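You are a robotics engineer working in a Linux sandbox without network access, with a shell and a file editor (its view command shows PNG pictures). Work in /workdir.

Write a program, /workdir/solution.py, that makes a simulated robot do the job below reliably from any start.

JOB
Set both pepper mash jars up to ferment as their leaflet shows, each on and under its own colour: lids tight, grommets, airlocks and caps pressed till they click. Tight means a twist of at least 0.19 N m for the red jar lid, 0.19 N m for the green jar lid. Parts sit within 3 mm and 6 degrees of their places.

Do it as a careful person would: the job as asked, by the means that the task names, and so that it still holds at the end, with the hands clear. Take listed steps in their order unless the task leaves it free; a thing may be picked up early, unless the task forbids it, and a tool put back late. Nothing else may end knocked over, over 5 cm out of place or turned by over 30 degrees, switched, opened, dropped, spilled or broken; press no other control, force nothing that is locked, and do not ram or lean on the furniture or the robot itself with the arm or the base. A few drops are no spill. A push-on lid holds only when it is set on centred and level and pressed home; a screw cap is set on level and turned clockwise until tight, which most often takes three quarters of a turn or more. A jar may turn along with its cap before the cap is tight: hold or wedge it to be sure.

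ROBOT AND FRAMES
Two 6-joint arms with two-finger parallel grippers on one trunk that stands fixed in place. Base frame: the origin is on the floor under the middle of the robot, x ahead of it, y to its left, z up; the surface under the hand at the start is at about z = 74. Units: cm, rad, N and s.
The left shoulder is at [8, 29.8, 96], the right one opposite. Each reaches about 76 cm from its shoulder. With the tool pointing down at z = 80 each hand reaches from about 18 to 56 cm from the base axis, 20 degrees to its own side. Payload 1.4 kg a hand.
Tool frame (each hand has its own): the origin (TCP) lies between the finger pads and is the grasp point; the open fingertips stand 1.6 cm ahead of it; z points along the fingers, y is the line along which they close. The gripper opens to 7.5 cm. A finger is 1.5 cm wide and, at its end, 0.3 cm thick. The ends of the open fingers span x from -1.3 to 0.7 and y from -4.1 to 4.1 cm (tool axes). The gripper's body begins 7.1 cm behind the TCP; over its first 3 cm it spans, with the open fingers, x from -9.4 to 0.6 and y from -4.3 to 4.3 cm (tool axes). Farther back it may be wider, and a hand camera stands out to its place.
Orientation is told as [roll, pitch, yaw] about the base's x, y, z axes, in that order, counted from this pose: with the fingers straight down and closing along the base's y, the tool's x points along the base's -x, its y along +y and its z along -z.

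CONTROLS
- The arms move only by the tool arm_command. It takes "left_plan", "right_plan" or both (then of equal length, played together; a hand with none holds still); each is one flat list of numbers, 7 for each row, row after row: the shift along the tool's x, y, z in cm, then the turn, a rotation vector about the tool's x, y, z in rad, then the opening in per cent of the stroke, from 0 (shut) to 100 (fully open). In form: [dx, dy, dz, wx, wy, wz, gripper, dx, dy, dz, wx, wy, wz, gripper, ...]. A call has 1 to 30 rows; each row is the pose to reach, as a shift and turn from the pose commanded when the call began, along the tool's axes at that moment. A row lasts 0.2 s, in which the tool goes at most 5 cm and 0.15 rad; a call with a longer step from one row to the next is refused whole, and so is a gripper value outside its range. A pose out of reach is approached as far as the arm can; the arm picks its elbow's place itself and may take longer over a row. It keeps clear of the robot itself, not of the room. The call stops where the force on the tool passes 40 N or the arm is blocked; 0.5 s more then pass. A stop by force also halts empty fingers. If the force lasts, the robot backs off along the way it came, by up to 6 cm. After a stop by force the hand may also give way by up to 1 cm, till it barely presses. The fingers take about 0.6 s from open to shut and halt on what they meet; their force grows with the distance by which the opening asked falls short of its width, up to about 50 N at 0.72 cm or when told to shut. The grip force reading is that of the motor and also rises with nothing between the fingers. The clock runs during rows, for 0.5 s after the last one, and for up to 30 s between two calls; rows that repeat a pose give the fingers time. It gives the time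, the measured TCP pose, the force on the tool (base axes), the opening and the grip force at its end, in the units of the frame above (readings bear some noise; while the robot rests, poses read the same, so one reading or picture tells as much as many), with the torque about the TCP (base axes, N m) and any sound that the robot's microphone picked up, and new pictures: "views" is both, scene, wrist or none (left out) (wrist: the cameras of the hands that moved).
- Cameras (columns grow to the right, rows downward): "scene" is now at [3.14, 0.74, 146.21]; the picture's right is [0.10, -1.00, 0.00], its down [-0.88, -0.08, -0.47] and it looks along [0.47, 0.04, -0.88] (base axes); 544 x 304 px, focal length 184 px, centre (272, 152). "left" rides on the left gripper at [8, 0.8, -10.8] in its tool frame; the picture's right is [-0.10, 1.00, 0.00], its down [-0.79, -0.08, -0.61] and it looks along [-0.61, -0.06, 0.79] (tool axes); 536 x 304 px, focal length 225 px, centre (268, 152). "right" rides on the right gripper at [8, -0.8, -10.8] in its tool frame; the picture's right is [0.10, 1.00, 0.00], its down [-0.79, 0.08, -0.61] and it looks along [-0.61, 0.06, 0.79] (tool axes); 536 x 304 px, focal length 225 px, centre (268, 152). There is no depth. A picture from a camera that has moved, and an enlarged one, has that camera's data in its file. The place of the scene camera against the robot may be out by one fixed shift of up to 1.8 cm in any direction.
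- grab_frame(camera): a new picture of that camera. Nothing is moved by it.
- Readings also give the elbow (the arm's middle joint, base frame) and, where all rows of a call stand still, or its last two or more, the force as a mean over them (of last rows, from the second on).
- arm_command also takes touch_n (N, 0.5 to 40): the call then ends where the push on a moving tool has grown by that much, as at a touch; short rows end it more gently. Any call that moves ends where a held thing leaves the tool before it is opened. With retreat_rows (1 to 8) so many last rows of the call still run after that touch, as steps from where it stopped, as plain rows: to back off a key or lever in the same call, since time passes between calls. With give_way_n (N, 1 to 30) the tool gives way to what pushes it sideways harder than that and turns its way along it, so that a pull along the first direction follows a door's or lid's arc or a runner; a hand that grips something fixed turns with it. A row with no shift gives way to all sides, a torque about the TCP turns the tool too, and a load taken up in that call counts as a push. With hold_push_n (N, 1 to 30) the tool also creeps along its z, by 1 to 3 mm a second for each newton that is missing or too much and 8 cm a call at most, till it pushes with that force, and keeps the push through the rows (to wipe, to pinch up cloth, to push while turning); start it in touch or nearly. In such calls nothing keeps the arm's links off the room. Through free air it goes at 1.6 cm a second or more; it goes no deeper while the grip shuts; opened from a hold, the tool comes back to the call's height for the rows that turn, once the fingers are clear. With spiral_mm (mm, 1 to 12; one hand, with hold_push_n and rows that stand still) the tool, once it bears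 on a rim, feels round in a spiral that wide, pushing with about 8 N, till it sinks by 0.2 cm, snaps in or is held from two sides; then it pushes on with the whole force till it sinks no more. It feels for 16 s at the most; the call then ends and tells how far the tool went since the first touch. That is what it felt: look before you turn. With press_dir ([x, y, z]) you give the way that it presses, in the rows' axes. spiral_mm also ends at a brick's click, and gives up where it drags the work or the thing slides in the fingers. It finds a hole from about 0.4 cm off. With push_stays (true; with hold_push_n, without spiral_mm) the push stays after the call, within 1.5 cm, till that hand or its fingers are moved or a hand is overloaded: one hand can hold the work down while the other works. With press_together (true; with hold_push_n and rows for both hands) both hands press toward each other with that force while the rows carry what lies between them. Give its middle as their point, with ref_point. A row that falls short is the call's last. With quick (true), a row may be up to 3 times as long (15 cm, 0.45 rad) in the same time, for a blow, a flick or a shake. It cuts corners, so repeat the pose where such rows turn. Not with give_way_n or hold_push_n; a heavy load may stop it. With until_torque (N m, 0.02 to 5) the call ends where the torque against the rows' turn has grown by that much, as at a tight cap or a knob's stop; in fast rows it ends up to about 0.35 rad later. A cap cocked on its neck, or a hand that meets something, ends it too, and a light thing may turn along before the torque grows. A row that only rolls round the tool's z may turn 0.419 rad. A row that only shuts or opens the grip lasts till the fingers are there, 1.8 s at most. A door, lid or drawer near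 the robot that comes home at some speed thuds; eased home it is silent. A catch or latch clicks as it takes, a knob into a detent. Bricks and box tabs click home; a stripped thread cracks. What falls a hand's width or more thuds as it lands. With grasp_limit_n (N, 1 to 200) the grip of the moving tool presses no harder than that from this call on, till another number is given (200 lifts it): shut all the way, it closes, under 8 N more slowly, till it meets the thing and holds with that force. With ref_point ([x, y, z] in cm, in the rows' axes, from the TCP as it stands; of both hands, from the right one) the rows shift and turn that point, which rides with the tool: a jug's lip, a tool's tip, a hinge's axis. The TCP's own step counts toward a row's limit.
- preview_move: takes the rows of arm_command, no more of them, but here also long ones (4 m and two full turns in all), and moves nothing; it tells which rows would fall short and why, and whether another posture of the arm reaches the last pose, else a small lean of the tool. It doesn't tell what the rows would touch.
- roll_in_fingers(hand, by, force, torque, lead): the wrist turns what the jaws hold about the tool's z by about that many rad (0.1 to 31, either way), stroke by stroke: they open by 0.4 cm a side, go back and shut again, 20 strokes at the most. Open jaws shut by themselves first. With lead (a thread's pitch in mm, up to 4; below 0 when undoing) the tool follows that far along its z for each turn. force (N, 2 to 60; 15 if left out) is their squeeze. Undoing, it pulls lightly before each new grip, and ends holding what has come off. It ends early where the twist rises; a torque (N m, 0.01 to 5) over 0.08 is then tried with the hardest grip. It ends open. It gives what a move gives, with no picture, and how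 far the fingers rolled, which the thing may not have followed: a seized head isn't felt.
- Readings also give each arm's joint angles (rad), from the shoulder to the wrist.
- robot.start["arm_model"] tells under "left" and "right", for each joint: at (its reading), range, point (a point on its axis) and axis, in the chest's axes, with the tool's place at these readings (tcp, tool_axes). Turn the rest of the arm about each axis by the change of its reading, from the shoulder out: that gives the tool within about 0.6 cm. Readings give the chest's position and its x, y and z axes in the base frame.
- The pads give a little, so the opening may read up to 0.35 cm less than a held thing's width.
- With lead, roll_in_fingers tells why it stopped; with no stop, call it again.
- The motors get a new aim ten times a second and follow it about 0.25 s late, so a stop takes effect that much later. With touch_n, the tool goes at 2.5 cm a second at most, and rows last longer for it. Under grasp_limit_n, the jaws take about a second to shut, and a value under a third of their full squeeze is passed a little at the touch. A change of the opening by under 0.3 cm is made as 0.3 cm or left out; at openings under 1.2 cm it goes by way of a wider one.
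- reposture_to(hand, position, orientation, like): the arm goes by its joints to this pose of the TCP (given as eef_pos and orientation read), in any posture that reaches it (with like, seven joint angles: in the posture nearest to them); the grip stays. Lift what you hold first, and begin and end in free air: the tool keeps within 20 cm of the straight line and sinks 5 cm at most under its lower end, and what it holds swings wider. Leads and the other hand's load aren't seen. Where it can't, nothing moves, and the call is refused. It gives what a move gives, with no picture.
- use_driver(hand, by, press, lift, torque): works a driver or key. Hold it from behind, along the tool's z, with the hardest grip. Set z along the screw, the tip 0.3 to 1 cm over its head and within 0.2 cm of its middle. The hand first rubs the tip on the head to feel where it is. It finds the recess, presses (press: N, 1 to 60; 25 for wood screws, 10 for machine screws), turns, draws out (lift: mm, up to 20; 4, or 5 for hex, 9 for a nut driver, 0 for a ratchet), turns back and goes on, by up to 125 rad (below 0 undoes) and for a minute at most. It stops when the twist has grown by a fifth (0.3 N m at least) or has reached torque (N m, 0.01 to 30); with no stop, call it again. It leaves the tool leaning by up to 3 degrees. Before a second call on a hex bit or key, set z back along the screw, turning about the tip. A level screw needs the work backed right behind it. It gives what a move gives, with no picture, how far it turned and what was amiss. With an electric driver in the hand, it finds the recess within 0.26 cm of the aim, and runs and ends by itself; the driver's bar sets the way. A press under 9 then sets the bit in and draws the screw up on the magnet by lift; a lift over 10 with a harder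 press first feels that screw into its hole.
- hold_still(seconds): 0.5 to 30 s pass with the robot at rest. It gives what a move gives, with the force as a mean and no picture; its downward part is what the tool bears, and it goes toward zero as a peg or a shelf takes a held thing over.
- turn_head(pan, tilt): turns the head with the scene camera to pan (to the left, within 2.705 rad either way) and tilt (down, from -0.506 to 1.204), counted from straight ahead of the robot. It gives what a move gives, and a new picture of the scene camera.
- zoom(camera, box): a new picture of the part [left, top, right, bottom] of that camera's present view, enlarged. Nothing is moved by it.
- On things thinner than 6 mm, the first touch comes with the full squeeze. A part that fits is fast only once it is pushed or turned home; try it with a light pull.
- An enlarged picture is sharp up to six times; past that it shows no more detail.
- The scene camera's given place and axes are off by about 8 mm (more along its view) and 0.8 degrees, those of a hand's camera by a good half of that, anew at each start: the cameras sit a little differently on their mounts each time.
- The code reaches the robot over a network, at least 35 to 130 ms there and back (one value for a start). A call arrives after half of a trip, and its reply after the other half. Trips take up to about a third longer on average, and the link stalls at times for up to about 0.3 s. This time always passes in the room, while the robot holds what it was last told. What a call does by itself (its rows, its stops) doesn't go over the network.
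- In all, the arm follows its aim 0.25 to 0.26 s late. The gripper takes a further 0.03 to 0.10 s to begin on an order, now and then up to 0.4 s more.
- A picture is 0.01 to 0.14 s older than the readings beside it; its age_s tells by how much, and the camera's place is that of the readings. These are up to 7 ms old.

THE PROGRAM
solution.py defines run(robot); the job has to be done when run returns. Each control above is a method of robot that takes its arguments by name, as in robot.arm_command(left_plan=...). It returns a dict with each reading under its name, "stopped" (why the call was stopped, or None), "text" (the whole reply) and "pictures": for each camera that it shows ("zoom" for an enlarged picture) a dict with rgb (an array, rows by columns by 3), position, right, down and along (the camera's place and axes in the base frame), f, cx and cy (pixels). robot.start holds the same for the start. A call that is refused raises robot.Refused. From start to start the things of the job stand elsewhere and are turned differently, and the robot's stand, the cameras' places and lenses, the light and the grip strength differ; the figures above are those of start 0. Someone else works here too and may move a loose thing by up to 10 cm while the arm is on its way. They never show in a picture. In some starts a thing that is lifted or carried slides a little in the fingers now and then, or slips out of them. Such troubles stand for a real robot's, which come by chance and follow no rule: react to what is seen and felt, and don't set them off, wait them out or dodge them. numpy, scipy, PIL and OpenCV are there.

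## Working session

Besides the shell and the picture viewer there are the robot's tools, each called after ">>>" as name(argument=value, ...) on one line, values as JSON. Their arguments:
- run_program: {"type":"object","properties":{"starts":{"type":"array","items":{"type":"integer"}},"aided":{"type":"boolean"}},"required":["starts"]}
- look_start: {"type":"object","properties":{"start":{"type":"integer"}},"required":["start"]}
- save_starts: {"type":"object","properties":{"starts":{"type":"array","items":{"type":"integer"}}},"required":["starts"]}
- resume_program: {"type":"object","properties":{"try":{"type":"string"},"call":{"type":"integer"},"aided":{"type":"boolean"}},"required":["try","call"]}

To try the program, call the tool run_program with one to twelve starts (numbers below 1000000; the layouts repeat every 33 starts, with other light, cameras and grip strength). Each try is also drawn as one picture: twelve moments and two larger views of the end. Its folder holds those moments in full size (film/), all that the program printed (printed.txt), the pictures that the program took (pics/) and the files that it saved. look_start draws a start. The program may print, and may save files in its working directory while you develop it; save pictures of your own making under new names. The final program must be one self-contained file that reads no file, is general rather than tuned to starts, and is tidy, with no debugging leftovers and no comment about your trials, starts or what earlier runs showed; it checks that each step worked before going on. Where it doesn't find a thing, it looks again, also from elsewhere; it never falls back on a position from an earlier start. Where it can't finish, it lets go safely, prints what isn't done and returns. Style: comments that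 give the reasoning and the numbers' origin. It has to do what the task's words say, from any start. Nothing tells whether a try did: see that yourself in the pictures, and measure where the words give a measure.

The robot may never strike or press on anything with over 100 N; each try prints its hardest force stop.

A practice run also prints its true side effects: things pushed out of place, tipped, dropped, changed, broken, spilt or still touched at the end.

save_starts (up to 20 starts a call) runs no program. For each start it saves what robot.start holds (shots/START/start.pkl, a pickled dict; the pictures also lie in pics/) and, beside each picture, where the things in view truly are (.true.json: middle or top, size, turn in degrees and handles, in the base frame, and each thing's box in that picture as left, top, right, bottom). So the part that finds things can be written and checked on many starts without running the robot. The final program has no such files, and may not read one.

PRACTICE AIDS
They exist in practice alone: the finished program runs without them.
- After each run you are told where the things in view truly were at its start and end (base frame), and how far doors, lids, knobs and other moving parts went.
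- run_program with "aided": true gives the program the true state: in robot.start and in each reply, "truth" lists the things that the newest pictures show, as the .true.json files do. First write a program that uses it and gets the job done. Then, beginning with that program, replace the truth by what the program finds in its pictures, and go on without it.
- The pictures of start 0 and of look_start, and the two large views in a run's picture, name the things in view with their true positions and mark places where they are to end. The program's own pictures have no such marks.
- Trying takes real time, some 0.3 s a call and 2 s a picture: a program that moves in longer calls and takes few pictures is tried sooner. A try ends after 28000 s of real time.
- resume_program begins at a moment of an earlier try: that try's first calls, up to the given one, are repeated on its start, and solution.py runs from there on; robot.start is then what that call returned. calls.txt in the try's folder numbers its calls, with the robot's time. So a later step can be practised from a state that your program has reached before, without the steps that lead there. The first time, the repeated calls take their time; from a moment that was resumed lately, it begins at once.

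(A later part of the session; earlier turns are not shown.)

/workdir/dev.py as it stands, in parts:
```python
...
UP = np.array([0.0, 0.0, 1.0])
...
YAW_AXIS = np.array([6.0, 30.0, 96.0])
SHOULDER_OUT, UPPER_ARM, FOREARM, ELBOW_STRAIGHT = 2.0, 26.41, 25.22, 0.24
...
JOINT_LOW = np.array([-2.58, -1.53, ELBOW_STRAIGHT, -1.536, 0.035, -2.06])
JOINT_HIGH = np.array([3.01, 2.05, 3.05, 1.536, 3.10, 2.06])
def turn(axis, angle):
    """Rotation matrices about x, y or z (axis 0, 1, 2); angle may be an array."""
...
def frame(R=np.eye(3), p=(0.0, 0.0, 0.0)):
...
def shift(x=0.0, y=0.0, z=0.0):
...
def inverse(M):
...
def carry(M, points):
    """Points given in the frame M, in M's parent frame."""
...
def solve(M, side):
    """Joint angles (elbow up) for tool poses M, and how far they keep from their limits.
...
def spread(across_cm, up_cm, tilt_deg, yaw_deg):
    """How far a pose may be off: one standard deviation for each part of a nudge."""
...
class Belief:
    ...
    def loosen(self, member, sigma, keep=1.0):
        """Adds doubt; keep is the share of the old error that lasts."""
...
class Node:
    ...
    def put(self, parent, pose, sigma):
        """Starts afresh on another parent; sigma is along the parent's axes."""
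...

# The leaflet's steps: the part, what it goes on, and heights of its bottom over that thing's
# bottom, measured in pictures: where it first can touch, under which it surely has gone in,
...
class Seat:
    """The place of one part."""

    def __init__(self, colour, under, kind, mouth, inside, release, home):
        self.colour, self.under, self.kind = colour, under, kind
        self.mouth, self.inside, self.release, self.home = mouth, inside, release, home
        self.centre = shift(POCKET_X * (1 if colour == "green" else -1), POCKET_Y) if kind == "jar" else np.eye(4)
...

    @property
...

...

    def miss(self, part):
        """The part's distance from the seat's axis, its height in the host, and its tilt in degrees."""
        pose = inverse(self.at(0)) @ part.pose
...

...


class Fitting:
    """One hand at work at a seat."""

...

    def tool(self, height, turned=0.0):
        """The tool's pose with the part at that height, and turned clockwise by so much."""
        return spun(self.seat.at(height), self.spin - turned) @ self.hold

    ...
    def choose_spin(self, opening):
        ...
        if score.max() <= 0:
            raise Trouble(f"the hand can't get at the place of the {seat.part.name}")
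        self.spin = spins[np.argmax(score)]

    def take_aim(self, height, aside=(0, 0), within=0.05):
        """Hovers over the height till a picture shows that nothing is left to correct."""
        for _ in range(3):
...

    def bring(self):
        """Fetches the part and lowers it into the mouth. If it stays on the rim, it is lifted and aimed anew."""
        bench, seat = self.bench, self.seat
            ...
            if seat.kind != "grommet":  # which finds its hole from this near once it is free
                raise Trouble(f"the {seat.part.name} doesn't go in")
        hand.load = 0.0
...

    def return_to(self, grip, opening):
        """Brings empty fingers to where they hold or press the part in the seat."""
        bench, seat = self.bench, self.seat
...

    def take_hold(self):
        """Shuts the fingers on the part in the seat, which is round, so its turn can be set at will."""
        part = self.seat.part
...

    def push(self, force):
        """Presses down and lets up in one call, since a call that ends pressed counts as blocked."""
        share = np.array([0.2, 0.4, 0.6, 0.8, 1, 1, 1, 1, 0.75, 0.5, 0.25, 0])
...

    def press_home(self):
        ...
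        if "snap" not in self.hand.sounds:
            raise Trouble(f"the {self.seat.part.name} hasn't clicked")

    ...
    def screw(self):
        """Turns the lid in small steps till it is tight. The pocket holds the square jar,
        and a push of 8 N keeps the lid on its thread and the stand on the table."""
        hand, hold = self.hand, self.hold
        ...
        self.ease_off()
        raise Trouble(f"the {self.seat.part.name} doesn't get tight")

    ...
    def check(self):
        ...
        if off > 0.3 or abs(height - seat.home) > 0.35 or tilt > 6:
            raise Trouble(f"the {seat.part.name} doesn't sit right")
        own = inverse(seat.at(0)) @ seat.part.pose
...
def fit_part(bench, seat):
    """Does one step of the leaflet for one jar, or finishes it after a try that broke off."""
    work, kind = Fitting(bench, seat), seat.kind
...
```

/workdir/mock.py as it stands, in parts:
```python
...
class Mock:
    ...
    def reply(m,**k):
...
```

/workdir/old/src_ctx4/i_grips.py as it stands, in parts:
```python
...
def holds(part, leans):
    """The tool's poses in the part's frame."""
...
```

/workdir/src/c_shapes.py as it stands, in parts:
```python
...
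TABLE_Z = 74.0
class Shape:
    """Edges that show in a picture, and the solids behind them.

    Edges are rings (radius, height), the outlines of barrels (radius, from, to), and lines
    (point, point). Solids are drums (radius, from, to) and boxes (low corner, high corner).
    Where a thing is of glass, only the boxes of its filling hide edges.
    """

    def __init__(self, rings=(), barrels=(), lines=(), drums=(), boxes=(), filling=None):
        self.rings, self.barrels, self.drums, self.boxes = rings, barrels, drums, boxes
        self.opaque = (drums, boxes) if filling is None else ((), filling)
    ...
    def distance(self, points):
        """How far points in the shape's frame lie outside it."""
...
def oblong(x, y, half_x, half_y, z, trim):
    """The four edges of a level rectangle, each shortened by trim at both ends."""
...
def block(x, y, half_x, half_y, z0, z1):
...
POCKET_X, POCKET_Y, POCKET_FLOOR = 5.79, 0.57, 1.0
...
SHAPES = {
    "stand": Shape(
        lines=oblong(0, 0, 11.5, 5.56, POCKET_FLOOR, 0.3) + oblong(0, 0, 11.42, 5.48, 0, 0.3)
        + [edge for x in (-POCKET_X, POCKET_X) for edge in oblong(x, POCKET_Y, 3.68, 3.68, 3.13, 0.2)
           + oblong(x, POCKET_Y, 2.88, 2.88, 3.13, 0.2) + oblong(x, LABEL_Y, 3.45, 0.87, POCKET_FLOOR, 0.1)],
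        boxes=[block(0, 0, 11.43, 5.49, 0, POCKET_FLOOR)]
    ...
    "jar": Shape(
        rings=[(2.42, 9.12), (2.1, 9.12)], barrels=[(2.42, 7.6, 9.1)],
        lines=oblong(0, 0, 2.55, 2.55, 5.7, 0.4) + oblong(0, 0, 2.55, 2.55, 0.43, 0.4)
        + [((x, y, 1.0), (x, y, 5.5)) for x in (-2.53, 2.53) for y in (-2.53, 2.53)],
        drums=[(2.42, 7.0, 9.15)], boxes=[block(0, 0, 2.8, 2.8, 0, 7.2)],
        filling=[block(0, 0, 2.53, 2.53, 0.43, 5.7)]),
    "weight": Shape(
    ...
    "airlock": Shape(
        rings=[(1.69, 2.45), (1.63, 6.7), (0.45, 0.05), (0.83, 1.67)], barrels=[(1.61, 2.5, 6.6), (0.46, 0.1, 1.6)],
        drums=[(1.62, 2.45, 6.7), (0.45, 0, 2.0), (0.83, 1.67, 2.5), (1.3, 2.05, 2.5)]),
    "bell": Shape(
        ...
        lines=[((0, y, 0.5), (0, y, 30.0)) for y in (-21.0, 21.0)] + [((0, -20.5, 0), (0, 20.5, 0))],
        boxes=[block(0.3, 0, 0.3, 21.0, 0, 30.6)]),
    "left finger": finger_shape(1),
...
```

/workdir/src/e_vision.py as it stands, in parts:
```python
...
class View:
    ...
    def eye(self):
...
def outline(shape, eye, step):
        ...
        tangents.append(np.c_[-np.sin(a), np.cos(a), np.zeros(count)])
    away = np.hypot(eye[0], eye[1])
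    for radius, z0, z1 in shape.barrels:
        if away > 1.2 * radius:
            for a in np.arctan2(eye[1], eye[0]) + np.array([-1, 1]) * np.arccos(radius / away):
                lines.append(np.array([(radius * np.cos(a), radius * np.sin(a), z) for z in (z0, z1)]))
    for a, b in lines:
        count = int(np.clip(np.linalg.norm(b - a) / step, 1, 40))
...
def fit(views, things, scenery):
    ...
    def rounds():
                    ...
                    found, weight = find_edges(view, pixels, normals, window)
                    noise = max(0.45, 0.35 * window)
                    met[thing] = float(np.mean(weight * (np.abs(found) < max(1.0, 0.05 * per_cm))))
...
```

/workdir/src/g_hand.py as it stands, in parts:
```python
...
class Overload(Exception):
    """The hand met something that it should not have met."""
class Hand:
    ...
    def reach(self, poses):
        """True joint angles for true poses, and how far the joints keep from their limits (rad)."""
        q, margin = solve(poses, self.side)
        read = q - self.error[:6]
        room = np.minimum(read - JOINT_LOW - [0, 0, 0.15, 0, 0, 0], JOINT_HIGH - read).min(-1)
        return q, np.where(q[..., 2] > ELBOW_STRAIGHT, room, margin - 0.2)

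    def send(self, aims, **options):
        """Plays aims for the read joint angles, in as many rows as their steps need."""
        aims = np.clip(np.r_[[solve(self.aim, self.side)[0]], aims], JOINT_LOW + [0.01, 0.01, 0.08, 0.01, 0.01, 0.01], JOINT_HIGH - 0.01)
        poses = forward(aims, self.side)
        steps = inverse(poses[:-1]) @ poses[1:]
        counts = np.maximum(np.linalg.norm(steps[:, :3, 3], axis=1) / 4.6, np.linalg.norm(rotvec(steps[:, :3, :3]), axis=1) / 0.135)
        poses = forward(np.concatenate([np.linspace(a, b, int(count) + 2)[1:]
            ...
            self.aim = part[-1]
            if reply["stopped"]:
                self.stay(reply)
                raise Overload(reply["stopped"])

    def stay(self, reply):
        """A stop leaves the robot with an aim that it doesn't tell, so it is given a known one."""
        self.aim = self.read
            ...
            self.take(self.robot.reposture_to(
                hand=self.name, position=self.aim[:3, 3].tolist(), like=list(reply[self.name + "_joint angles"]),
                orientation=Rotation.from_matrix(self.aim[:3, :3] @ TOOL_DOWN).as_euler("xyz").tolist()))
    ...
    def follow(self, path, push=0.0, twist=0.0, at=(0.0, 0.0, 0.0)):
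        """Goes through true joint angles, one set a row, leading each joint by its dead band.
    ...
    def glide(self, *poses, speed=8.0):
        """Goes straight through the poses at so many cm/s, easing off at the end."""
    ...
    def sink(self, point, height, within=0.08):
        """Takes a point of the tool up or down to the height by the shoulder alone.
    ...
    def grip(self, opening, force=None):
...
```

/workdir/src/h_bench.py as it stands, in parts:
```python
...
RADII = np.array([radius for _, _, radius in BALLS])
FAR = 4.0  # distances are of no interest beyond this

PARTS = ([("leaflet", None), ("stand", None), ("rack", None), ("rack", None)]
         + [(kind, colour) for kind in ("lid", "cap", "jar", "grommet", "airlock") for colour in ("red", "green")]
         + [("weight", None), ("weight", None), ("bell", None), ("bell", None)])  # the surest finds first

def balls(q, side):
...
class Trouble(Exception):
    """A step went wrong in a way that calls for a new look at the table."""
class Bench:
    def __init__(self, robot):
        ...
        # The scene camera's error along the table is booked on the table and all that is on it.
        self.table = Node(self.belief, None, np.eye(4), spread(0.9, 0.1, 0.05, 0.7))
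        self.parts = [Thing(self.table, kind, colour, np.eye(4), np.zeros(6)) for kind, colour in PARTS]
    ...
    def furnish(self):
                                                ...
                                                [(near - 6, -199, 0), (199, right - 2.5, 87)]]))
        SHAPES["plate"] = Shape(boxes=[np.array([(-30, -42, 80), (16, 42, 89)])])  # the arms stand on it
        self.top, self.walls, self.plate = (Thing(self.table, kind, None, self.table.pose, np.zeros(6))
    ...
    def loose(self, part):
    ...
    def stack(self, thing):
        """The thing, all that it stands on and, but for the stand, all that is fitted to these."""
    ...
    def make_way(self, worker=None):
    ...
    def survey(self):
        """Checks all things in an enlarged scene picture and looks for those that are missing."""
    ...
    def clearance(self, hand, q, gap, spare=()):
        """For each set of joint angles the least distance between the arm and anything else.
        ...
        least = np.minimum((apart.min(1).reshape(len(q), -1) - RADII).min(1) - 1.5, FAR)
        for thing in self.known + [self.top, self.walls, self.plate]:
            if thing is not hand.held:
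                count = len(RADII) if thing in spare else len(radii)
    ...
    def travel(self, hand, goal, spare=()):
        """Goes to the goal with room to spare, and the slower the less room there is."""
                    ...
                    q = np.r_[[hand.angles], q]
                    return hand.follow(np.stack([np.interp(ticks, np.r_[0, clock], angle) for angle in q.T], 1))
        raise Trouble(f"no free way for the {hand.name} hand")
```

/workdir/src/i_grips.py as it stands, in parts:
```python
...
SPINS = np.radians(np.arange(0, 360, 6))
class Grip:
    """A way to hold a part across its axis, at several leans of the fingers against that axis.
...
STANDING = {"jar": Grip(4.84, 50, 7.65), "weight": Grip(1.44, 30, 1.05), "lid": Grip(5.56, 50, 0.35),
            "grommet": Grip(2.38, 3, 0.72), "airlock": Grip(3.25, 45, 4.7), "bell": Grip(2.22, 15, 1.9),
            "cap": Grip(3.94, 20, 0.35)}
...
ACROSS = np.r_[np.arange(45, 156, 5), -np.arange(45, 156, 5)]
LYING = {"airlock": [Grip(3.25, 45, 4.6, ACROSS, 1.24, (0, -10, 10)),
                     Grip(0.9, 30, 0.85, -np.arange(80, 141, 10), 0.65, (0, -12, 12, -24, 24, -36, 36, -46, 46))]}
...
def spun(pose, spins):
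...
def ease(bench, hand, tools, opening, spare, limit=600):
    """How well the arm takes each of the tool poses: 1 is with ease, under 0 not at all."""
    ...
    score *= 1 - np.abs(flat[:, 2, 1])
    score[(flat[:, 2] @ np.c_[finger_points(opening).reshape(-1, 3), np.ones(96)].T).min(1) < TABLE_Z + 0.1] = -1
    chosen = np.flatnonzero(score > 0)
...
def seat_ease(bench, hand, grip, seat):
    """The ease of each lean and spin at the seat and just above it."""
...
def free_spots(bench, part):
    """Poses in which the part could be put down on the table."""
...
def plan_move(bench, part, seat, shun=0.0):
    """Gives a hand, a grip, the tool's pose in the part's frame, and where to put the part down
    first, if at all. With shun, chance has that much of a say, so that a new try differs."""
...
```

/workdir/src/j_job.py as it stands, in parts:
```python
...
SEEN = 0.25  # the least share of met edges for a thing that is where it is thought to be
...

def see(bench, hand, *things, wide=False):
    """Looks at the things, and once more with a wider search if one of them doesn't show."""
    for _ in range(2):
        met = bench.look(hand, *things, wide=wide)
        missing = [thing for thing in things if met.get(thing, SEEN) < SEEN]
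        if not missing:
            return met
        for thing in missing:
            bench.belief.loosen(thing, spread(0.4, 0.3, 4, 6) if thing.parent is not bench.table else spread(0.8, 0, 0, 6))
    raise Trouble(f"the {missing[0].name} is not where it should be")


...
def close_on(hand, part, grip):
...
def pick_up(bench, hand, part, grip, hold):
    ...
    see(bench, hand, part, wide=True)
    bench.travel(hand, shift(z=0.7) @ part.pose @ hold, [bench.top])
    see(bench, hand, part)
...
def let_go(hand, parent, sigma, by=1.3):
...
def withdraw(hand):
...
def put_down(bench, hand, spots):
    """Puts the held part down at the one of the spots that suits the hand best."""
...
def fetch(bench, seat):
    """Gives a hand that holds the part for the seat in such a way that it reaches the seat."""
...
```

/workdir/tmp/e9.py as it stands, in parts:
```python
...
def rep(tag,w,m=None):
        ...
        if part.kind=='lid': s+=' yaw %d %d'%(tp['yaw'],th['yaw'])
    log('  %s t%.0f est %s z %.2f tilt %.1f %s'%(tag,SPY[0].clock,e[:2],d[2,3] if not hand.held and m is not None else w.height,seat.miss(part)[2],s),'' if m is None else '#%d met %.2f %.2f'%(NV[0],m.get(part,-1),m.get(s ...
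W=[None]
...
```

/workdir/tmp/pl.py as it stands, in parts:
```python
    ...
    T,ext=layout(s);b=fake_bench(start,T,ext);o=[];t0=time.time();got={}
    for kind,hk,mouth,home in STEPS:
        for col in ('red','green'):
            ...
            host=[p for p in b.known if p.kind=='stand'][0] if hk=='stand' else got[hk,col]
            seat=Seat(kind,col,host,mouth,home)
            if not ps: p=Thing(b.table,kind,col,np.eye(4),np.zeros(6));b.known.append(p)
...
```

```bash
cd /workdir; python3 - <<'EOF'
def sub(p,*pairs):
    s=open(p).read()
    for a,b in pairs:
        assert s.count(a)==1,(p,a,s.count(a));s=s.replace(a,b)
    open(p,'w').write(s)
sub('src/c_shapes.py',
('''    Edges are rings (radius, height), the outlines of barrels (radius, from, to), and lines
    (point, point). Solids are drums (radius, from, to) and boxes (low corner, high corner).
    Where a thing is of glass, only the boxes of its filling hide edges.
''','''    Edges are rings (radius, height), the outlines of barrels (radius, from, to, and x and y if
    they are off the axis), and lines (point, point); the true ones may be off by blur.
    Solids are drums (radius, from, to) and boxes (low corner, high corner).
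    Where a thing is of glass, only the boxes of its filling hide edges.
'''),
("boxes=(), filling=None):\n        self.rings, self.barrels, self.drums, self.boxes = rings, barrels, drums, boxes","boxes=(), filling=None, blur=0.03):\n        self.rings, self.barrels, self.drums, self.boxes, self.blur = rings, barrels, drums, boxes, blur"),
('''        rings=[(2.42, 9.12), (2.1, 9.12)], barrels=[(2.42, 7.6, 9.1)],
        lines=oblong(0, 0, 2.55, 2.55, 5.7, 0.4) + oblong(0, 0, 2.55, 2.55, 0.43, 0.4)
        + [((x, y, 1.0), (x, y, 5.5)) for x in (-2.53, 2.53) for y in (-2.53, 2.53)],
        drums=[(2.42, 7.0, 9.15)], boxes=[block(0, 0, 2.8, 2.8, 0, 7.2)],
        filling=[block(0, 0, 2.53, 2.53, 0.43, 5.7)]),''','''        rings=[(2.42, 9.1), (2.12, 9.1)],
        barrels=[(2.39, 7.6, 9.1)] + [(0.72, 0.8, 5.6, x, y) for x in (-1.82, 1.82) for y in (-1.82, 1.82)],
        lines=oblong(0, 0, 2.54, 2.54, 5.72, 0.7) + oblong(0, 0, 2.54, 2.54, 0.43, 0.7),
        drums=[(2.42, 7.0, 9.15)], boxes=[block(0, 0, 2.8, 2.8, 0, 7.2)], blur=0.12,
        filling=[block(0, 0, x, y, 0.43, 5.72) for x, y in ((2.53, 1.85), (2.32, 2.32), (1.85, 2.53))]),'''),
('''        rings=[(1.69, 2.45), (1.63, 6.7), (0.45, 0.05), (0.83, 1.67)], barrels=[(1.61, 2.5, 6.6), (0.46, 0.1, 1.6)],
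        drums=[(1.62, 2.45, 6.7), (0.45, 0, 2.0), (0.83, 1.67, 2.5), (1.3, 2.05, 2.5)]),''','''        rings=[(1.69, 2.48), (1.69, 6.7), (0.45, 0.05), (0.83, 1.67)], barrels=[(1.68, 2.5, 6.6), (0.46, 0.1, 1.6)],
        drums=[(1.69, 2.48, 6.7), (0.45, 0, 2.0), (0.83, 1.67, 2.5), (1.3, 2.05, 2.5)], blur=0.06),'''),
("        boxes=[block(0.3, 0, 0.3, 21.0, 0, 30.6)]),","        boxes=[block(0.3, 0, 0.3, 21.0, 0, 30.6)], blur=0.15),"))
sub('src/e_vision.py',
('''    away = np.hypot(eye[0], eye[1])
    for radius, z0, z1 in shape.barrels:
        if away > 1.2 * radius:
            for a in np.arctan2(eye[1], eye[0]) + np.array([-1, 1]) * np.arccos(radius / away):
                lines.append(np.array([(radius * np.cos(a), radius * np.sin(a), z) for z in (z0, z1)]))
''','''    for radius, z0, z1, *centre in shape.barrels:
        x, y = centre or (0, 0)
        away = np.hypot(eye[0] - x, eye[1] - y)
        if away > 1.2 * radius:
            for a in np.arctan2(eye[1] - y, eye[0] - x) + np.array([-1, 1]) * np.arccos(radius / away):
                lines.append(np.array([(x + radius * np.cos(a), y + radius * np.sin(a), z) for z in (z0, z1)]))
'''),
("noise = max(0.45, 0.35 * window)","noise = np.hypot(max(0.45, 0.35 * window), thing.shape.blur * per_cm)"))
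sub('src/g_hand.py',
('''        """True joint angles for true poses, and how far the joints keep from their limits (rad)."""
        q, margin = solve(poses, self.side)
        read = q - self.error[:6]
        room = np.minimum(read - JOINT_LOW - [0, 0, 0.15, 0, 0, 0], JOINT_HIGH - read).min(-1)
        return q, np.where(q[..., 2] > ELBOW_STRAIGHT, room, margin - 0.2)
''','''        """True joint angles for true poses, and how far the joints keep from their limits (rad).

        A nearly straight elbow has little reach left, so there 9 cm of reach count as one rad.
        Folded past 2.8 rad, the arm meets itself.
        """
        q, margin = solve(poses, self.side)
        read = q - self.error[:6]
        room = np.minimum(read - JOINT_LOW, JOINT_HIGH - [0, 0, 0.25, 0, 0, 0] - read).min(-1)
        bend = np.minimum(q, read)[..., 2] - ELBOW_STRAIGHT
        reserve = (UPPER_ARM + FOREARM) * (1 - np.cos(bend / 2)) * np.sign(bend) / 9
        return q, np.where(q[..., 2] > ELBOW_STRAIGHT, np.minimum(room, reserve), margin - 0.2)
'''),
('''            if reply["stopped"]:
                self.stay(reply)
                raise Overload(reply["stopped"])

    def stay(self, reply):
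''','''            if reply["stopped"]:
                self.stay()
                raise Overload(reply["stopped"])

    def stay(self):
'''),
('like=list(reply[self.name + "_joint angles"]),','like=np.insert(self.read_angles, 2, 0).tolist(),'))
sub('src/h_bench.py',
("spread(0.9, 0.1, 0.05, 0.7))","spread(0.9, 0, 0, 0.7))"),
('''FAR = 4.0  # distances are of no interest beyond this
''','''FAR = 4.0  # distances are of no interest beyond this
# What the robot keeps its hands away from, as preview_move tells, seen from an arm's yaw axis:
# the plate that the arms stand on, and the arm's own foot.
BODY = Shape(drums=[(8.0, 60, 106)], boxes=[np.array([(-40, -72, 60), (12, 12, 86)])])
'''),
('''        for thing in self.known + [self.top, self.walls, self.plate]:
            if thing is not hand.held:''','''        as_read = (balls(q - hand.error[:6], hand.side) * [1, hand.side, 1] - YAW_AXIS * [1, 1, 0])[:, 8:]
        least = np.minimum(least, (BODY.distance(as_read) - RADII[8:]).min(1))
        for thing in self.known + [self.top, self.walls]:
            if thing is not hand.held:'''),
('''        SHAPES["plate"] = Shape(boxes=[np.array([(-30, -42, 80), (16, 42, 89)])])  # the arms stand on it''','''        SHAPES["plate"] = Shape(boxes=[np.array([(-30, -42, 80), (16, 42, 89)])])  # hides near things from the hands'''),
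('''                    return hand.follow(np.stack([np.interp(ticks, np.r_[0, clock], angle) for angle in q.T], 1))
''','''                    hand.follow(np.stack([np.interp(ticks, np.r_[0, clock], angle) for angle in q.T], 1))
                    if np.abs(hand.angles - q[-1]).max() > 0.05:
                        hand.stay()
                        raise Trouble(f"the {hand.name} hand has fallen short")
                    return
'''))
sub('src/i_grips.py',
('"airlock": Grip(3.25, 45, 4.7)','"airlock": Grip(3.38, 45, 4.7)'),
("Grip(3.25, 45, 4.6, ACROSS, 1.24,","Grip(3.38, 45, 4.6, ACROSS, 1.25,"),
("np.ones(96)].T).min(1) < TABLE_Z + 0.1] = -1","np.ones(96)].T).min(1) < TABLE_Z + 0.1 - bool(hand.held)] = -1"))
sub('src/j_job.py',
('''def see(bench, hand, *things, wide=False):
    """Looks at the things, and once more with a wider search if one of them doesn't show."""
    for _ in range(2):
        met = bench.look(hand, *things, wide=wide)
        missing = [thing for thing in things if met.get(thing, SEEN) < SEEN]
        if not missing:
            return met
        for thing in missing:
            bench.belief.loosen(thing, spread(0.4, 0.3, 4, 6) if thing.parent is not bench.table else spread(0.8, 0, 0, 6))
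    raise Trouble(f"the {missing[0].name} is not where it should be")
''','''def see(bench, hand, part, *host, wide=False):
    """Looks at the part and its host, and once more with a wider search if one doesn't show.

    The glass of a jar may hardly show, so the stand bears witness for a jar that is in it.
    """
    witnesses = [thing.parent if thing.kind == "jar" else thing for thing in host]
    for attempt in range(2):
        met = bench.look(hand, part, *host, wide=wide or attempt > 0)
        missing = [thing for thing in [part] + witnesses if met.get(thing, SEEN) < SEEN]
        if not missing:
            return met
        for thing in missing:
            if thing is part and not bench.loose(part):
                bench.belief.loosen(part, spread(0.4, 0.3, 4, 6))
            else:
                bench.belief.loosen(bench.stack(thing)[0], spread(0.8, 0, 0, 5))
    raise Trouble(f"the {missing[0].name} is not where it should be")
'''),
("shift(z=0.7) @ part.pose @ hold, [bench.top])","shift(z=0.7) @ part.pose @ hold, [bench.top] + bench.stack(part))"))
EOF
cat > src/k_fit.py <<'EOF'


# ---------------------------------------------------------------------------
# Fitting a part
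# ---------------------------------------------------------------------------

# The leaflet's steps: the part, what it goes on, and heights of its bottom over that thing's
# bottom, measured in pictures: where it first can touch, under which it surely has gone in,
# where it is let go, and where it is home.
STEPS = [("jar", "stand", 3.15, 2.65, 1.1, 1.2), ("weight", "jar", 9.15, 8.65, 7.6, 5.82),
         ("lid", "jar", 9.15, 8.7, 8.25, 7.8), ("grommet", "lid", 1.73, 1.55, 1.25, 1.31),
         ("airlock", "grommet", 1.5, 0.9, -0.2, -0.15), ("bell", "airlock", 6.7, 6.2, 5.05, 3.1),
         ("cap", "airlock", 6.7, 6.35, 5.9, 5.85)]
PLAY = {"jar": 0.1, "weight": 0.5, "bell": 0.15}  # how far a part that is home can be off its seat's axis
# Where a part is tried in turn, in cm from where the pictures put its seat.
PECKS = [(0, 0), (0, 0), (0, 0), (0.1, 0), (-0.05, 0.09), (-0.05, -0.09)]
FINGERTIPS = Grip(1.3, 0, 1.52)  # on a grommet or a cap; this far apart they stand beside the grommet's hole
PUSHES = (8, 17, 22, 27, 32)  # N; the fits click at 20 N at the most
# The twist is read from the motors. A lid that runs free reads 0.08 to 0.2 N m, mostly friction
# of the joints, so a reading that has grown by 0.3 N m is well over the 0.19 N m that are asked for.
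FREE_TWIST, RISE, TIGHT = 0.14, 0.11, 0.3


class Seat:
    """The place of one part."""

    def __init__(self, colour, under, kind, mouth, inside, release, home):
        self.colour, self.under, self.kind = colour, under, kind
        self.mouth, self.inside, self.release, self.home = mouth, inside, release, home
        self.centre = shift(POCKET_X * (1 if colour == "green" else -1), POCKET_Y) if kind == "jar" else np.eye(4)
        self.part, self.failures = None, 0
        self.fast = self.done = False  # fast: the part has clicked in or is on its thread

    @property
    def host(self):
        return self.under.part if isinstance(self.under, Seat) else self.under

    def at(self, height):
        return self.host.pose @ self.centre @ frame(p=np.multiply.outer(height, UP))

    def miss(self):
        """The part's distance from the seat's axis, its height in the host, and its tilt in degrees."""
        pose = inverse(self.at(0)) @ self.part.pose
        return np.hypot(*pose[:2, 3]), pose[2, 3], np.degrees(np.arccos(min(pose[2, 2], 1.0)))

    def has_taken(self):
        """Whether the part is far enough in to be left there."""
        off, height, tilt = self.miss()
        return self.fast or (off < 0.35 + PLAY.get(self.kind, 0) and height < self.inside + 0.15 and tilt < 12)

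    def settle(self, height, doubt=0.02):
        """A part that is in stands upright on the seat's axis, more exactly than a picture can tell."""
        own, play = inverse(self.at(0)) @ self.part.pose, PLAY.get(self.kind, 0.01)
        own = frame(turn(2, np.arctan2(own[1, 0], own[0, 0])), np.r_[np.clip(own[:2, 3], -play, play), height])
        self.part.put(self.host, self.at(0) @ own, spread(0.6 * min(play, 0.15), doubt, 0.05, 1.0))


class Fitting:
    """One hand at work at a seat."""

    def __init__(self, bench, seat):
        self.bench, self.seat, self.stack = bench, seat, bench.stack(seat.host)
        self.hand = self.hold = None  # the tool's pose in the part's frame
        self.spin = self.stroke = 0.0
        self.jar = seat
        while self.jar.kind != "jar":
            self.jar = self.jar.under

    def tool(self, height, turned=0.0):
        """The tool's pose with the part at that height, and turned clockwise by so much."""
        return spun(self.seat.at(height), self.spin - turned) @ self.hold

    @property
    def bottom(self):
        return inverse(self.hold)[:3, 3]

    @property
    def height(self):
        return carry(inverse(self.seat.at(0)) @ self.hand.pose, self.bottom)[2]

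    def look(self, wide=False):
        part = self.seat.part
        met = see(self.bench, self.hand, part, self.seat.host, wide=wide)
        if self.hand.held:
            self.hold = inverse(part.local)
        return met

    def shaken(self):
        """After a touch, the part may have slid in the fingers, the jar in its pocket and the stand on the table."""
        self.bench.belief.loosen(self.stack[0], spread(0.04, 0, 0, 0.3))
        if self.hand.held:
            self.bench.belief.loosen(self.seat.part, spread(0.05, 0.05, 1, 1))
        if self.jar.done:
            self.jar.settle(self.jar.home)

    def choose_spin(self, opening):
        seat = self.seat
        spins = np.arange(4) * np.pi / 2 if seat.kind == "jar" else SPINS
        score = np.minimum(*[ease(self.bench, self.hand, spun(seat.at(height), spins) @ self.hold, opening, self.stack + [seat.part])
                             for height in (seat.release, seat.mouth + 1.5)])
        if seat.kind == "lid":  # as long a stroke as the arm makes with ease
            strokes = np.minimum.accumulate([np.roll(score, steps) for steps in range(19)])
            steps = max(np.count_nonzero(strokes.max(1) > 0.45) - 1, 4)
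            score, self.stroke = strokes[steps], steps * SPINS[1]
        if score.max() <= 0:
            raise Trouble(f"the hand can't get at the place of the {seat.part.name}")
        self.spin = spins[np.argmax(score)]

    def take_aim(self, height, over, aside=(0, 0), within=0.05):
        """Hovers over the height till a picture shows that nothing is left to correct."""
        for _ in range(3):
            self.look()
            if not self.hand.take_aim(shift(*aside) @ self.tool(height), self.bottom, over, within):
                break

    def bring(self):
        """Fetches the part and lowers it into the mouth. If it stays on the rim, it is lifted and aimed anew."""
        bench, seat = self.bench, self.seat
        hand = self.hand = fetch(bench, seat)
        seat.part, self.hold = hand.held, inverse(hand.held.local)
        self.choose_spin(hand.grasp.opening)
        bench.travel(hand, self.tool(seat.mouth + 1.6))
        self.shaken()
        bench.belief.loosen(seat.part, np.r_[0.15, 0.02, 0.15, np.radians([1, 3, 1])])
        self.look(wide=True)
        for aside in PECKS:
            hand.glide(self.tool(seat.mouth + 0.6), speed=3)
            self.take_aim(seat.mouth, 0.6, aside, 0.05 if seat.kind in ("grommet", "jar") else 0.07)
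            hand.sink(self.bottom, seat.at(max(seat.inside - 0.4, seat.release))[2, 3], within=0.12)
            if seat.kind == "airlock":  # its stem is a tight fit all the way
                self.push(PUSHES[0])
            if self.height < seat.inside:
                break
            self.shaken()
        else:
            if seat.kind != "grommet":  # which finds its hole from this near once it is free
                raise Trouble(f"the {seat.part.name} doesn't go in")
        hand.load = 0.0
        if self.height > seat.release + 0.2 and seat.kind != "airlock":
            hand.glide(self.tool(seat.release), speed=1.5)
        if seat.kind == "weight":  # nothing but the aim centres it
            self.take_aim(seat.release, 0.1, within=0.05)

    def return_to(self, grip, opening):
        """Brings empty fingers to where they hold or press the part in the seat."""
        bench, seat = self.bench, self.seat
        score = np.array([seat_ease(bench, hand, grip, seat) * (1 + 0.5 * (hand is self.hand)) for hand in bench.hands])
        side, lean, _ = np.unravel_index(np.argmax(score), score.shape)
        hand = self.hand = bench.hands[side]
        self.hold, hand.opening = grip.holds[lean], opening
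        self.choose_spin(opening)
        bench.make_way(hand)
        bench.travel(hand, self.tool(seat.miss()[1] + 1.1))
        self.look(wide=True)
        height = seat.miss()[1]
        hand.take_aim(self.tool(height), self.bottom, 0.8, within=0.08)
        hand.sink(self.bottom, seat.at(height)[2, 3], within=0.15)

    def take_hold(self):
        """Shuts the fingers on the part in the seat, which is round, so its turn can be set at will."""
        part = self.seat.part
        part.pose = spun(frame(self.seat.at(0)[:3, :3], part.pose[:3, 3]), self.spin)
        close_on(self.hand, part, STANDING[part.kind])
        self.hold = inverse(part.local)

    def push(self, force):
        """Presses down and lets up in one call, since a call that ends pressed counts as blocked."""
        share = np.array([0.2, 0.4, 0.6, 0.8, 1, 1, 1, 1, 0.75, 0.5, 0.25, 0])
        start = self.height
        heights = start + (min(start, self.seat.home) - 0.15 - start) * np.maximum.accumulate(share)
        try:
            self.hand.follow(self.hand.reach(self.tool(heights))[0], push=force * share, at=self.bottom)
        except Overload:
            pass  # the arm has given all that it can in this posture
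        self.shaken()

    def press_home(self):
        for force in PUSHES:
            self.push(force)
            self.seat.fast |= "snap" in self.hand.sounds
            if self.seat.fast:
                return
        raise Trouble(f"the {self.seat.part.name} hasn't clicked")

    def twist(self):
        hand = self.hand
        return (hand.moment + np.cross(hand.pose[:3, 3] - self.seat.part.middle, hand.force) / 100)[2]

    def screw(self):
        """Turns the lid in small steps till it is tight. The pocket holds the square jar,
        and a push of 8 N keeps the lid on its thread and the stand on the table."""
        hand, hold = self.hand, self.hold
        turned, strained, free = 0.0, 0.0, [FREE_TWIST] * 3
        self.seat.fast = True
        while len(free) < 130:  # three turns
            if turned > self.stroke - 0.03:
                self.release()
                self.look()
                self.hold, back = hold, np.linspace(turned, 0, int(turned / 0.13) + 2)
                hand.follow(hand.reach(self.tool(self.seat.miss()[1], back))[0])
                self.take_hold()
                turned = 0.0
            step = min(0.05 if strained else 0.14, self.stroke - turned)
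            hand.follow(hand.reach(self.tool(self.height, turned + step * np.array([0.5, 1.0])))[0], push=8, at=self.bottom)
            turned += step
            rise = self.twist() - np.median(free)
            if rise < RISE:
                free.append(self.twist())
            strained = strained + step if rise > RISE or (strained and turned < 0.2) else 0.0
            # If the twist stays up without growing, the stand has begun to slide round.
            if rise > TIGHT or (strained > 0.5 and rise > 0.2):
                return
            if strained > 0.8:
                break
        raise Trouble(f"the {self.seat.part.name} doesn't get tight")

    def release(self):
        hand, seat = self.hand, self.seat
        if seat.kind == "lid":
            hand.follow(np.tile(hand.angles, (2, 1)), push=np.array([4, 0]), at=self.bottom)
            let_go(hand, seat.host, np.zeros(6), by=2)
            seat.settle(seat.miss()[1], doubt=0.15)
            self.bench.belief.loosen(self.stack[0], spread(0.1, 0, 0, 1))
        elif seat.kind in ("weight", "bell"):  # the fingers open only a little in the mouth, and the part sinks home
            let_go(hand, seat.host, np.zeros(6), by=0.6)
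            seat.settle(seat.home, doubt=0.2)
        else:
            let_go(hand, seat.host, spread(0.08, 0.15, 2, 1))
        self.shaken()

    def check(self):
        """Measures the part in its seat against the 3 mm and 6 degrees that are allowed."""
        seat = self.seat
        withdraw(self.hand)
        self.look()
        off, height, tilt = seat.miss()
        if abs(height - seat.home) > 0.3 or (not seat.fast and (off > 0.3 or tilt > 6)):
            raise Trouble(f"the {seat.part.name} doesn't sit right")
        seat.settle(height if seat.kind in ("lid", "cap") else seat.home, doubt=0.04)
        seat.done = True


def fit_part(bench, seat):
    """Does one step of the leaflet for one jar, or finishes it after a try that broke off."""
    work, kind = Fitting(bench, seat), seat.kind
    for hand in bench.hands:
        hand.sounds = ""
    if not (seat.part in bench.known and seat.has_taken()) or kind in ("jar", "weight", "bell"):
        work.bring()
    elif kind in ("lid", "airlock"):
        work.return_to(STANDING[kind], STANDING[kind].opening)
        work.take_hold()
    if kind == "lid":
        work.screw()
    elif kind == "airlock":
        work.press_home()
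    if work.hand:
        work.release()
    if kind in ("grommet", "cap"):
        if work.hand:
            withdraw(work.hand)
        work.return_to(FINGERTIPS, FINGERTIPS.width)
        work.press_home()
    work.check()
EOF
cat > src/l_run.py <<'EOF'


# ---------------------------------------------------------------------------
# The job
# ---------------------------------------------------------------------------

TRIES = 5  # for each step


def free_hands(bench, seat):
    """After a step has broken off: leaves a held part in its seat or on the table, and backs away."""
    for hand in bench.hands:
        part = hand.held
        if part:
            hand.grip(0, hand.grasp.squeeze)
            if hand.gap < 0.4 * hand.grasp.width:  # it has slipped out
                let_go(hand, bench.table, np.zeros(6))
                bench.known.remove(part)
            elif part is seat.part and seat.has_taken():
                let_go(hand, seat.host, spread(0.1, 0.2, 2, 1))
            else:
                withdraw(hand)
                put_down(bench, hand, free_spots(bench, part))
        if bench.clearance(hand, hand.angles[None], hand.gap)[0] < 1.0:
            withdraw(hand)


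def start_afresh(bench, seat):
    """Gets the hands empty and clear and checks the table. Tells whether that has worked."""
    for _ in range(3):
        try:
            free_hands(bench, seat)
            bench.survey()
            return True
        except (Trouble, Overload) as trouble:
            print(f"While backing off: {trouble}")
    return False


def run(robot):
    bench = Bench(robot)
    stand, = (part for part in bench.parts if part.kind == "stand")
    seats = {}
    for kind, host, *heights in STEPS:
        for colour in ("red", "green"):
            seats[kind, colour] = Seat(colour, seats.get((host, colour), stand), kind, *heights)
    for seat in seats.values():
        while not seat.done and seat.failures < TRIES and (seat.under is stand or seat.under.done):
            try:
                fit_part(bench, seat)
            except (Trouble, Overload) as trouble:
                print(f"{seat.colour} {seat.kind}: {trouble}")
                seat.failures += 1
                if not start_afresh(bench, seat):
                    seat.failures = TRIES
    start_afresh(bench, seat)
    for seat in seats.values():
        if not seat.done:
            print(f"Not done: the {seat.kind} of the {seat.colour} jar")
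EOF
sed -i 's/seat.miss(part)/seat.miss()/' tmp/e9.py
sed -i 's/for kind,hk,mouth,home in STEPS/for kind,hk,*hs in STEPS/; s/seat=Seat(kind,col,host,mouth,home)/seat=Seat(col,host,kind,*hs);home=seat.home/' tmp/pl.py
sh mk.sh; sh ex.sh tmp/e9.py; (./py mock.py 4 | tail; grep -v "heard\|look t\|sunk" /tmp/mock/log.txt | cut -c1-170 | tail -4) & ./py tmp/sv.py 2>&1 | tail -14 | cut -c1-250; wait
```

```text
010_start6 11s [63.  73.5]  lea 79, sta 82, rac 89, rac 87,rlid 92,glid 90,rcap 91,gcap 88,rjar 60,gjar 51,rgro 89,ggro 89,rair 55,gair 47, wei 76, wei 75, bel 81, bel 75 low []
010_start7 11s [63.   74.25]  lea 78, sta 81, rac 88, rac 84,rlid 93,glid 90,rcap 90,gcap 85,rjar 58,gjar 63,rgro 85,ggro 88,rair 44,gair 53, wei 75, wei 68, bel 80, bel 71 low []
010_start8 11s [63.25 73.25]  lea 79, sta 81, rac 84, rac 78,rlid 89,glid 88,rcap 83,gcap 82,rjar 54,gjar 44,rgro 79,ggro 86,rair 54,gair 56, wei 75, wei 73, bel 76, bel 70 low [('red airlock', 0.46)]
010_start9 10s [64.25 74.  ]  lea 69, sta 79, rac 85, rac 80,rlid 90,glid 88,rcap 88,gcap 84,rjar 57,gjar 52,rgro 85,ggro 86,rair 59,gair 39, wei 72, wei 72, bel 74, bel 72 low []
010_start11 10s [63.25 73.  ]  lea 80, sta 82, rac 82, rac 64,rlid 92,glid 89,rcap 88,gcap 85,rjar 60,gjar 62,rgro 90,ggro 83,rair 64,gair 54, wei 74, wei 69, bel 73, bel 73 low []
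010_start13 10s [63.75 73.5 ]  lea 76, sta 83, rac 85, rac 83,rlid 56,glid 89,rcap 88,gcap 85,rjar 60,gjar 51,rgro 87,ggro 87,rair 43,gair 47, wei 70, wei 62, bel 68, bel 76 low []
005_start0 9s [62.75 74.  ]  lea 77, sta 84, rac 86, rac 84,rlid 92,glid 90,rcap 89,gcap 83,rjar 69,gjar 41,rgro 87,ggro 83,rair 44,gair 61, wei 71, wei 7 !!84, bel 26 !!4, bel 73 low [('bell', 0.15)]
005_start1 10s [65.  74.5]  lea 84, sta 83, rac 85, rac 82,rlid 93,glid 85,rcap 82,gcap 76,rjar 10 !!96,gjar 51,rgro 87,ggro 84,rair 62,gair 57, wei 72, wei 67, bel 19 !!81, bel 19 !!81 low []
005_start2 9s [63.   73.75]  lea 83, sta 82, rac 83, rac 83,rlid 92,glid 90,rcap 87,gcap 87,rjar 53,gjar 47,rgro 86,ggro 87,rair 27 !!67,gair 64, wei 71, wei 63, bel 71, bel 67 low [('red airlock', 0.46)]
005_start3 10s [64.25 74.25]  lea 84, sta 81, rac 84, rac 79,rlid 78,glid 90,rcap 89,gcap 86,rjar 47,gjar 64,rgro 87,ggro 85,rair 55,gair 51, wei 71, wei 53, bel 72, bel 70 low []
005_start4 10s [64.25 74.25]  lea 80, sta 81, rac 86, rac 82,rlid 90,glid 90,rcap 82,gcap 84,rjar 52,gjar 50,rgro 87,ggro 87,rair 51,gair 38, wei 73, wei 70, bel 73, bel 68 low []
005_start5 9s [62.5 73. ]  lea 84, sta 85, rac 85, rac 84,rlid 92,glid 91,rcap 92,gcap 88,rjar 55,gjar 58,rgro 90,ggro 88,rair 56,gair 48, wei 73, wei 63, bel 76, bel 70 low []Traceback (most recent call last):
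  File "/workdir/mock.py", line 8, in <module>
    G={'__name__':'sol'};exec(compile(open(src).read(),'solution.py','exec'),G);globals().update({k:v for k,v in G.items() if k[0]!='_' and k not in('s','T','start','name','mos','src')})
                         ~~~~^^^^^^^^^^^^^^^^^^^^^^^^^^^^^^^^^^^^^^^^^^^^^^^^^^
  File "solution.py", line 1941, in <module>
    wrapm(Fitting,'ease_off',lambda s,r,c,*a:(log('    twist',' '.join('%d'%(100*x) for x in TW),'z %.2f'%s.height),TW.clear()))
    ~~~~~^^^^^^^^^^^^^^^^^^^^^^^^^^^^^^^^^^^^^^^^^^^^^^^^^^^^^^^^^^^^^^^^^^^^^^^^^^^^^^^^^^^^^^^^^^^^^^^^^^^^^^^^^^^^^^^^^^^^^^^
  File "solution.py", line 1921, in wrapm
    f=getattr(cls,name)
AttributeError: type object 'Fitting' has no attribute 'ease_off'
grep: /tmp/mock/log.txt: No such file or directory
```

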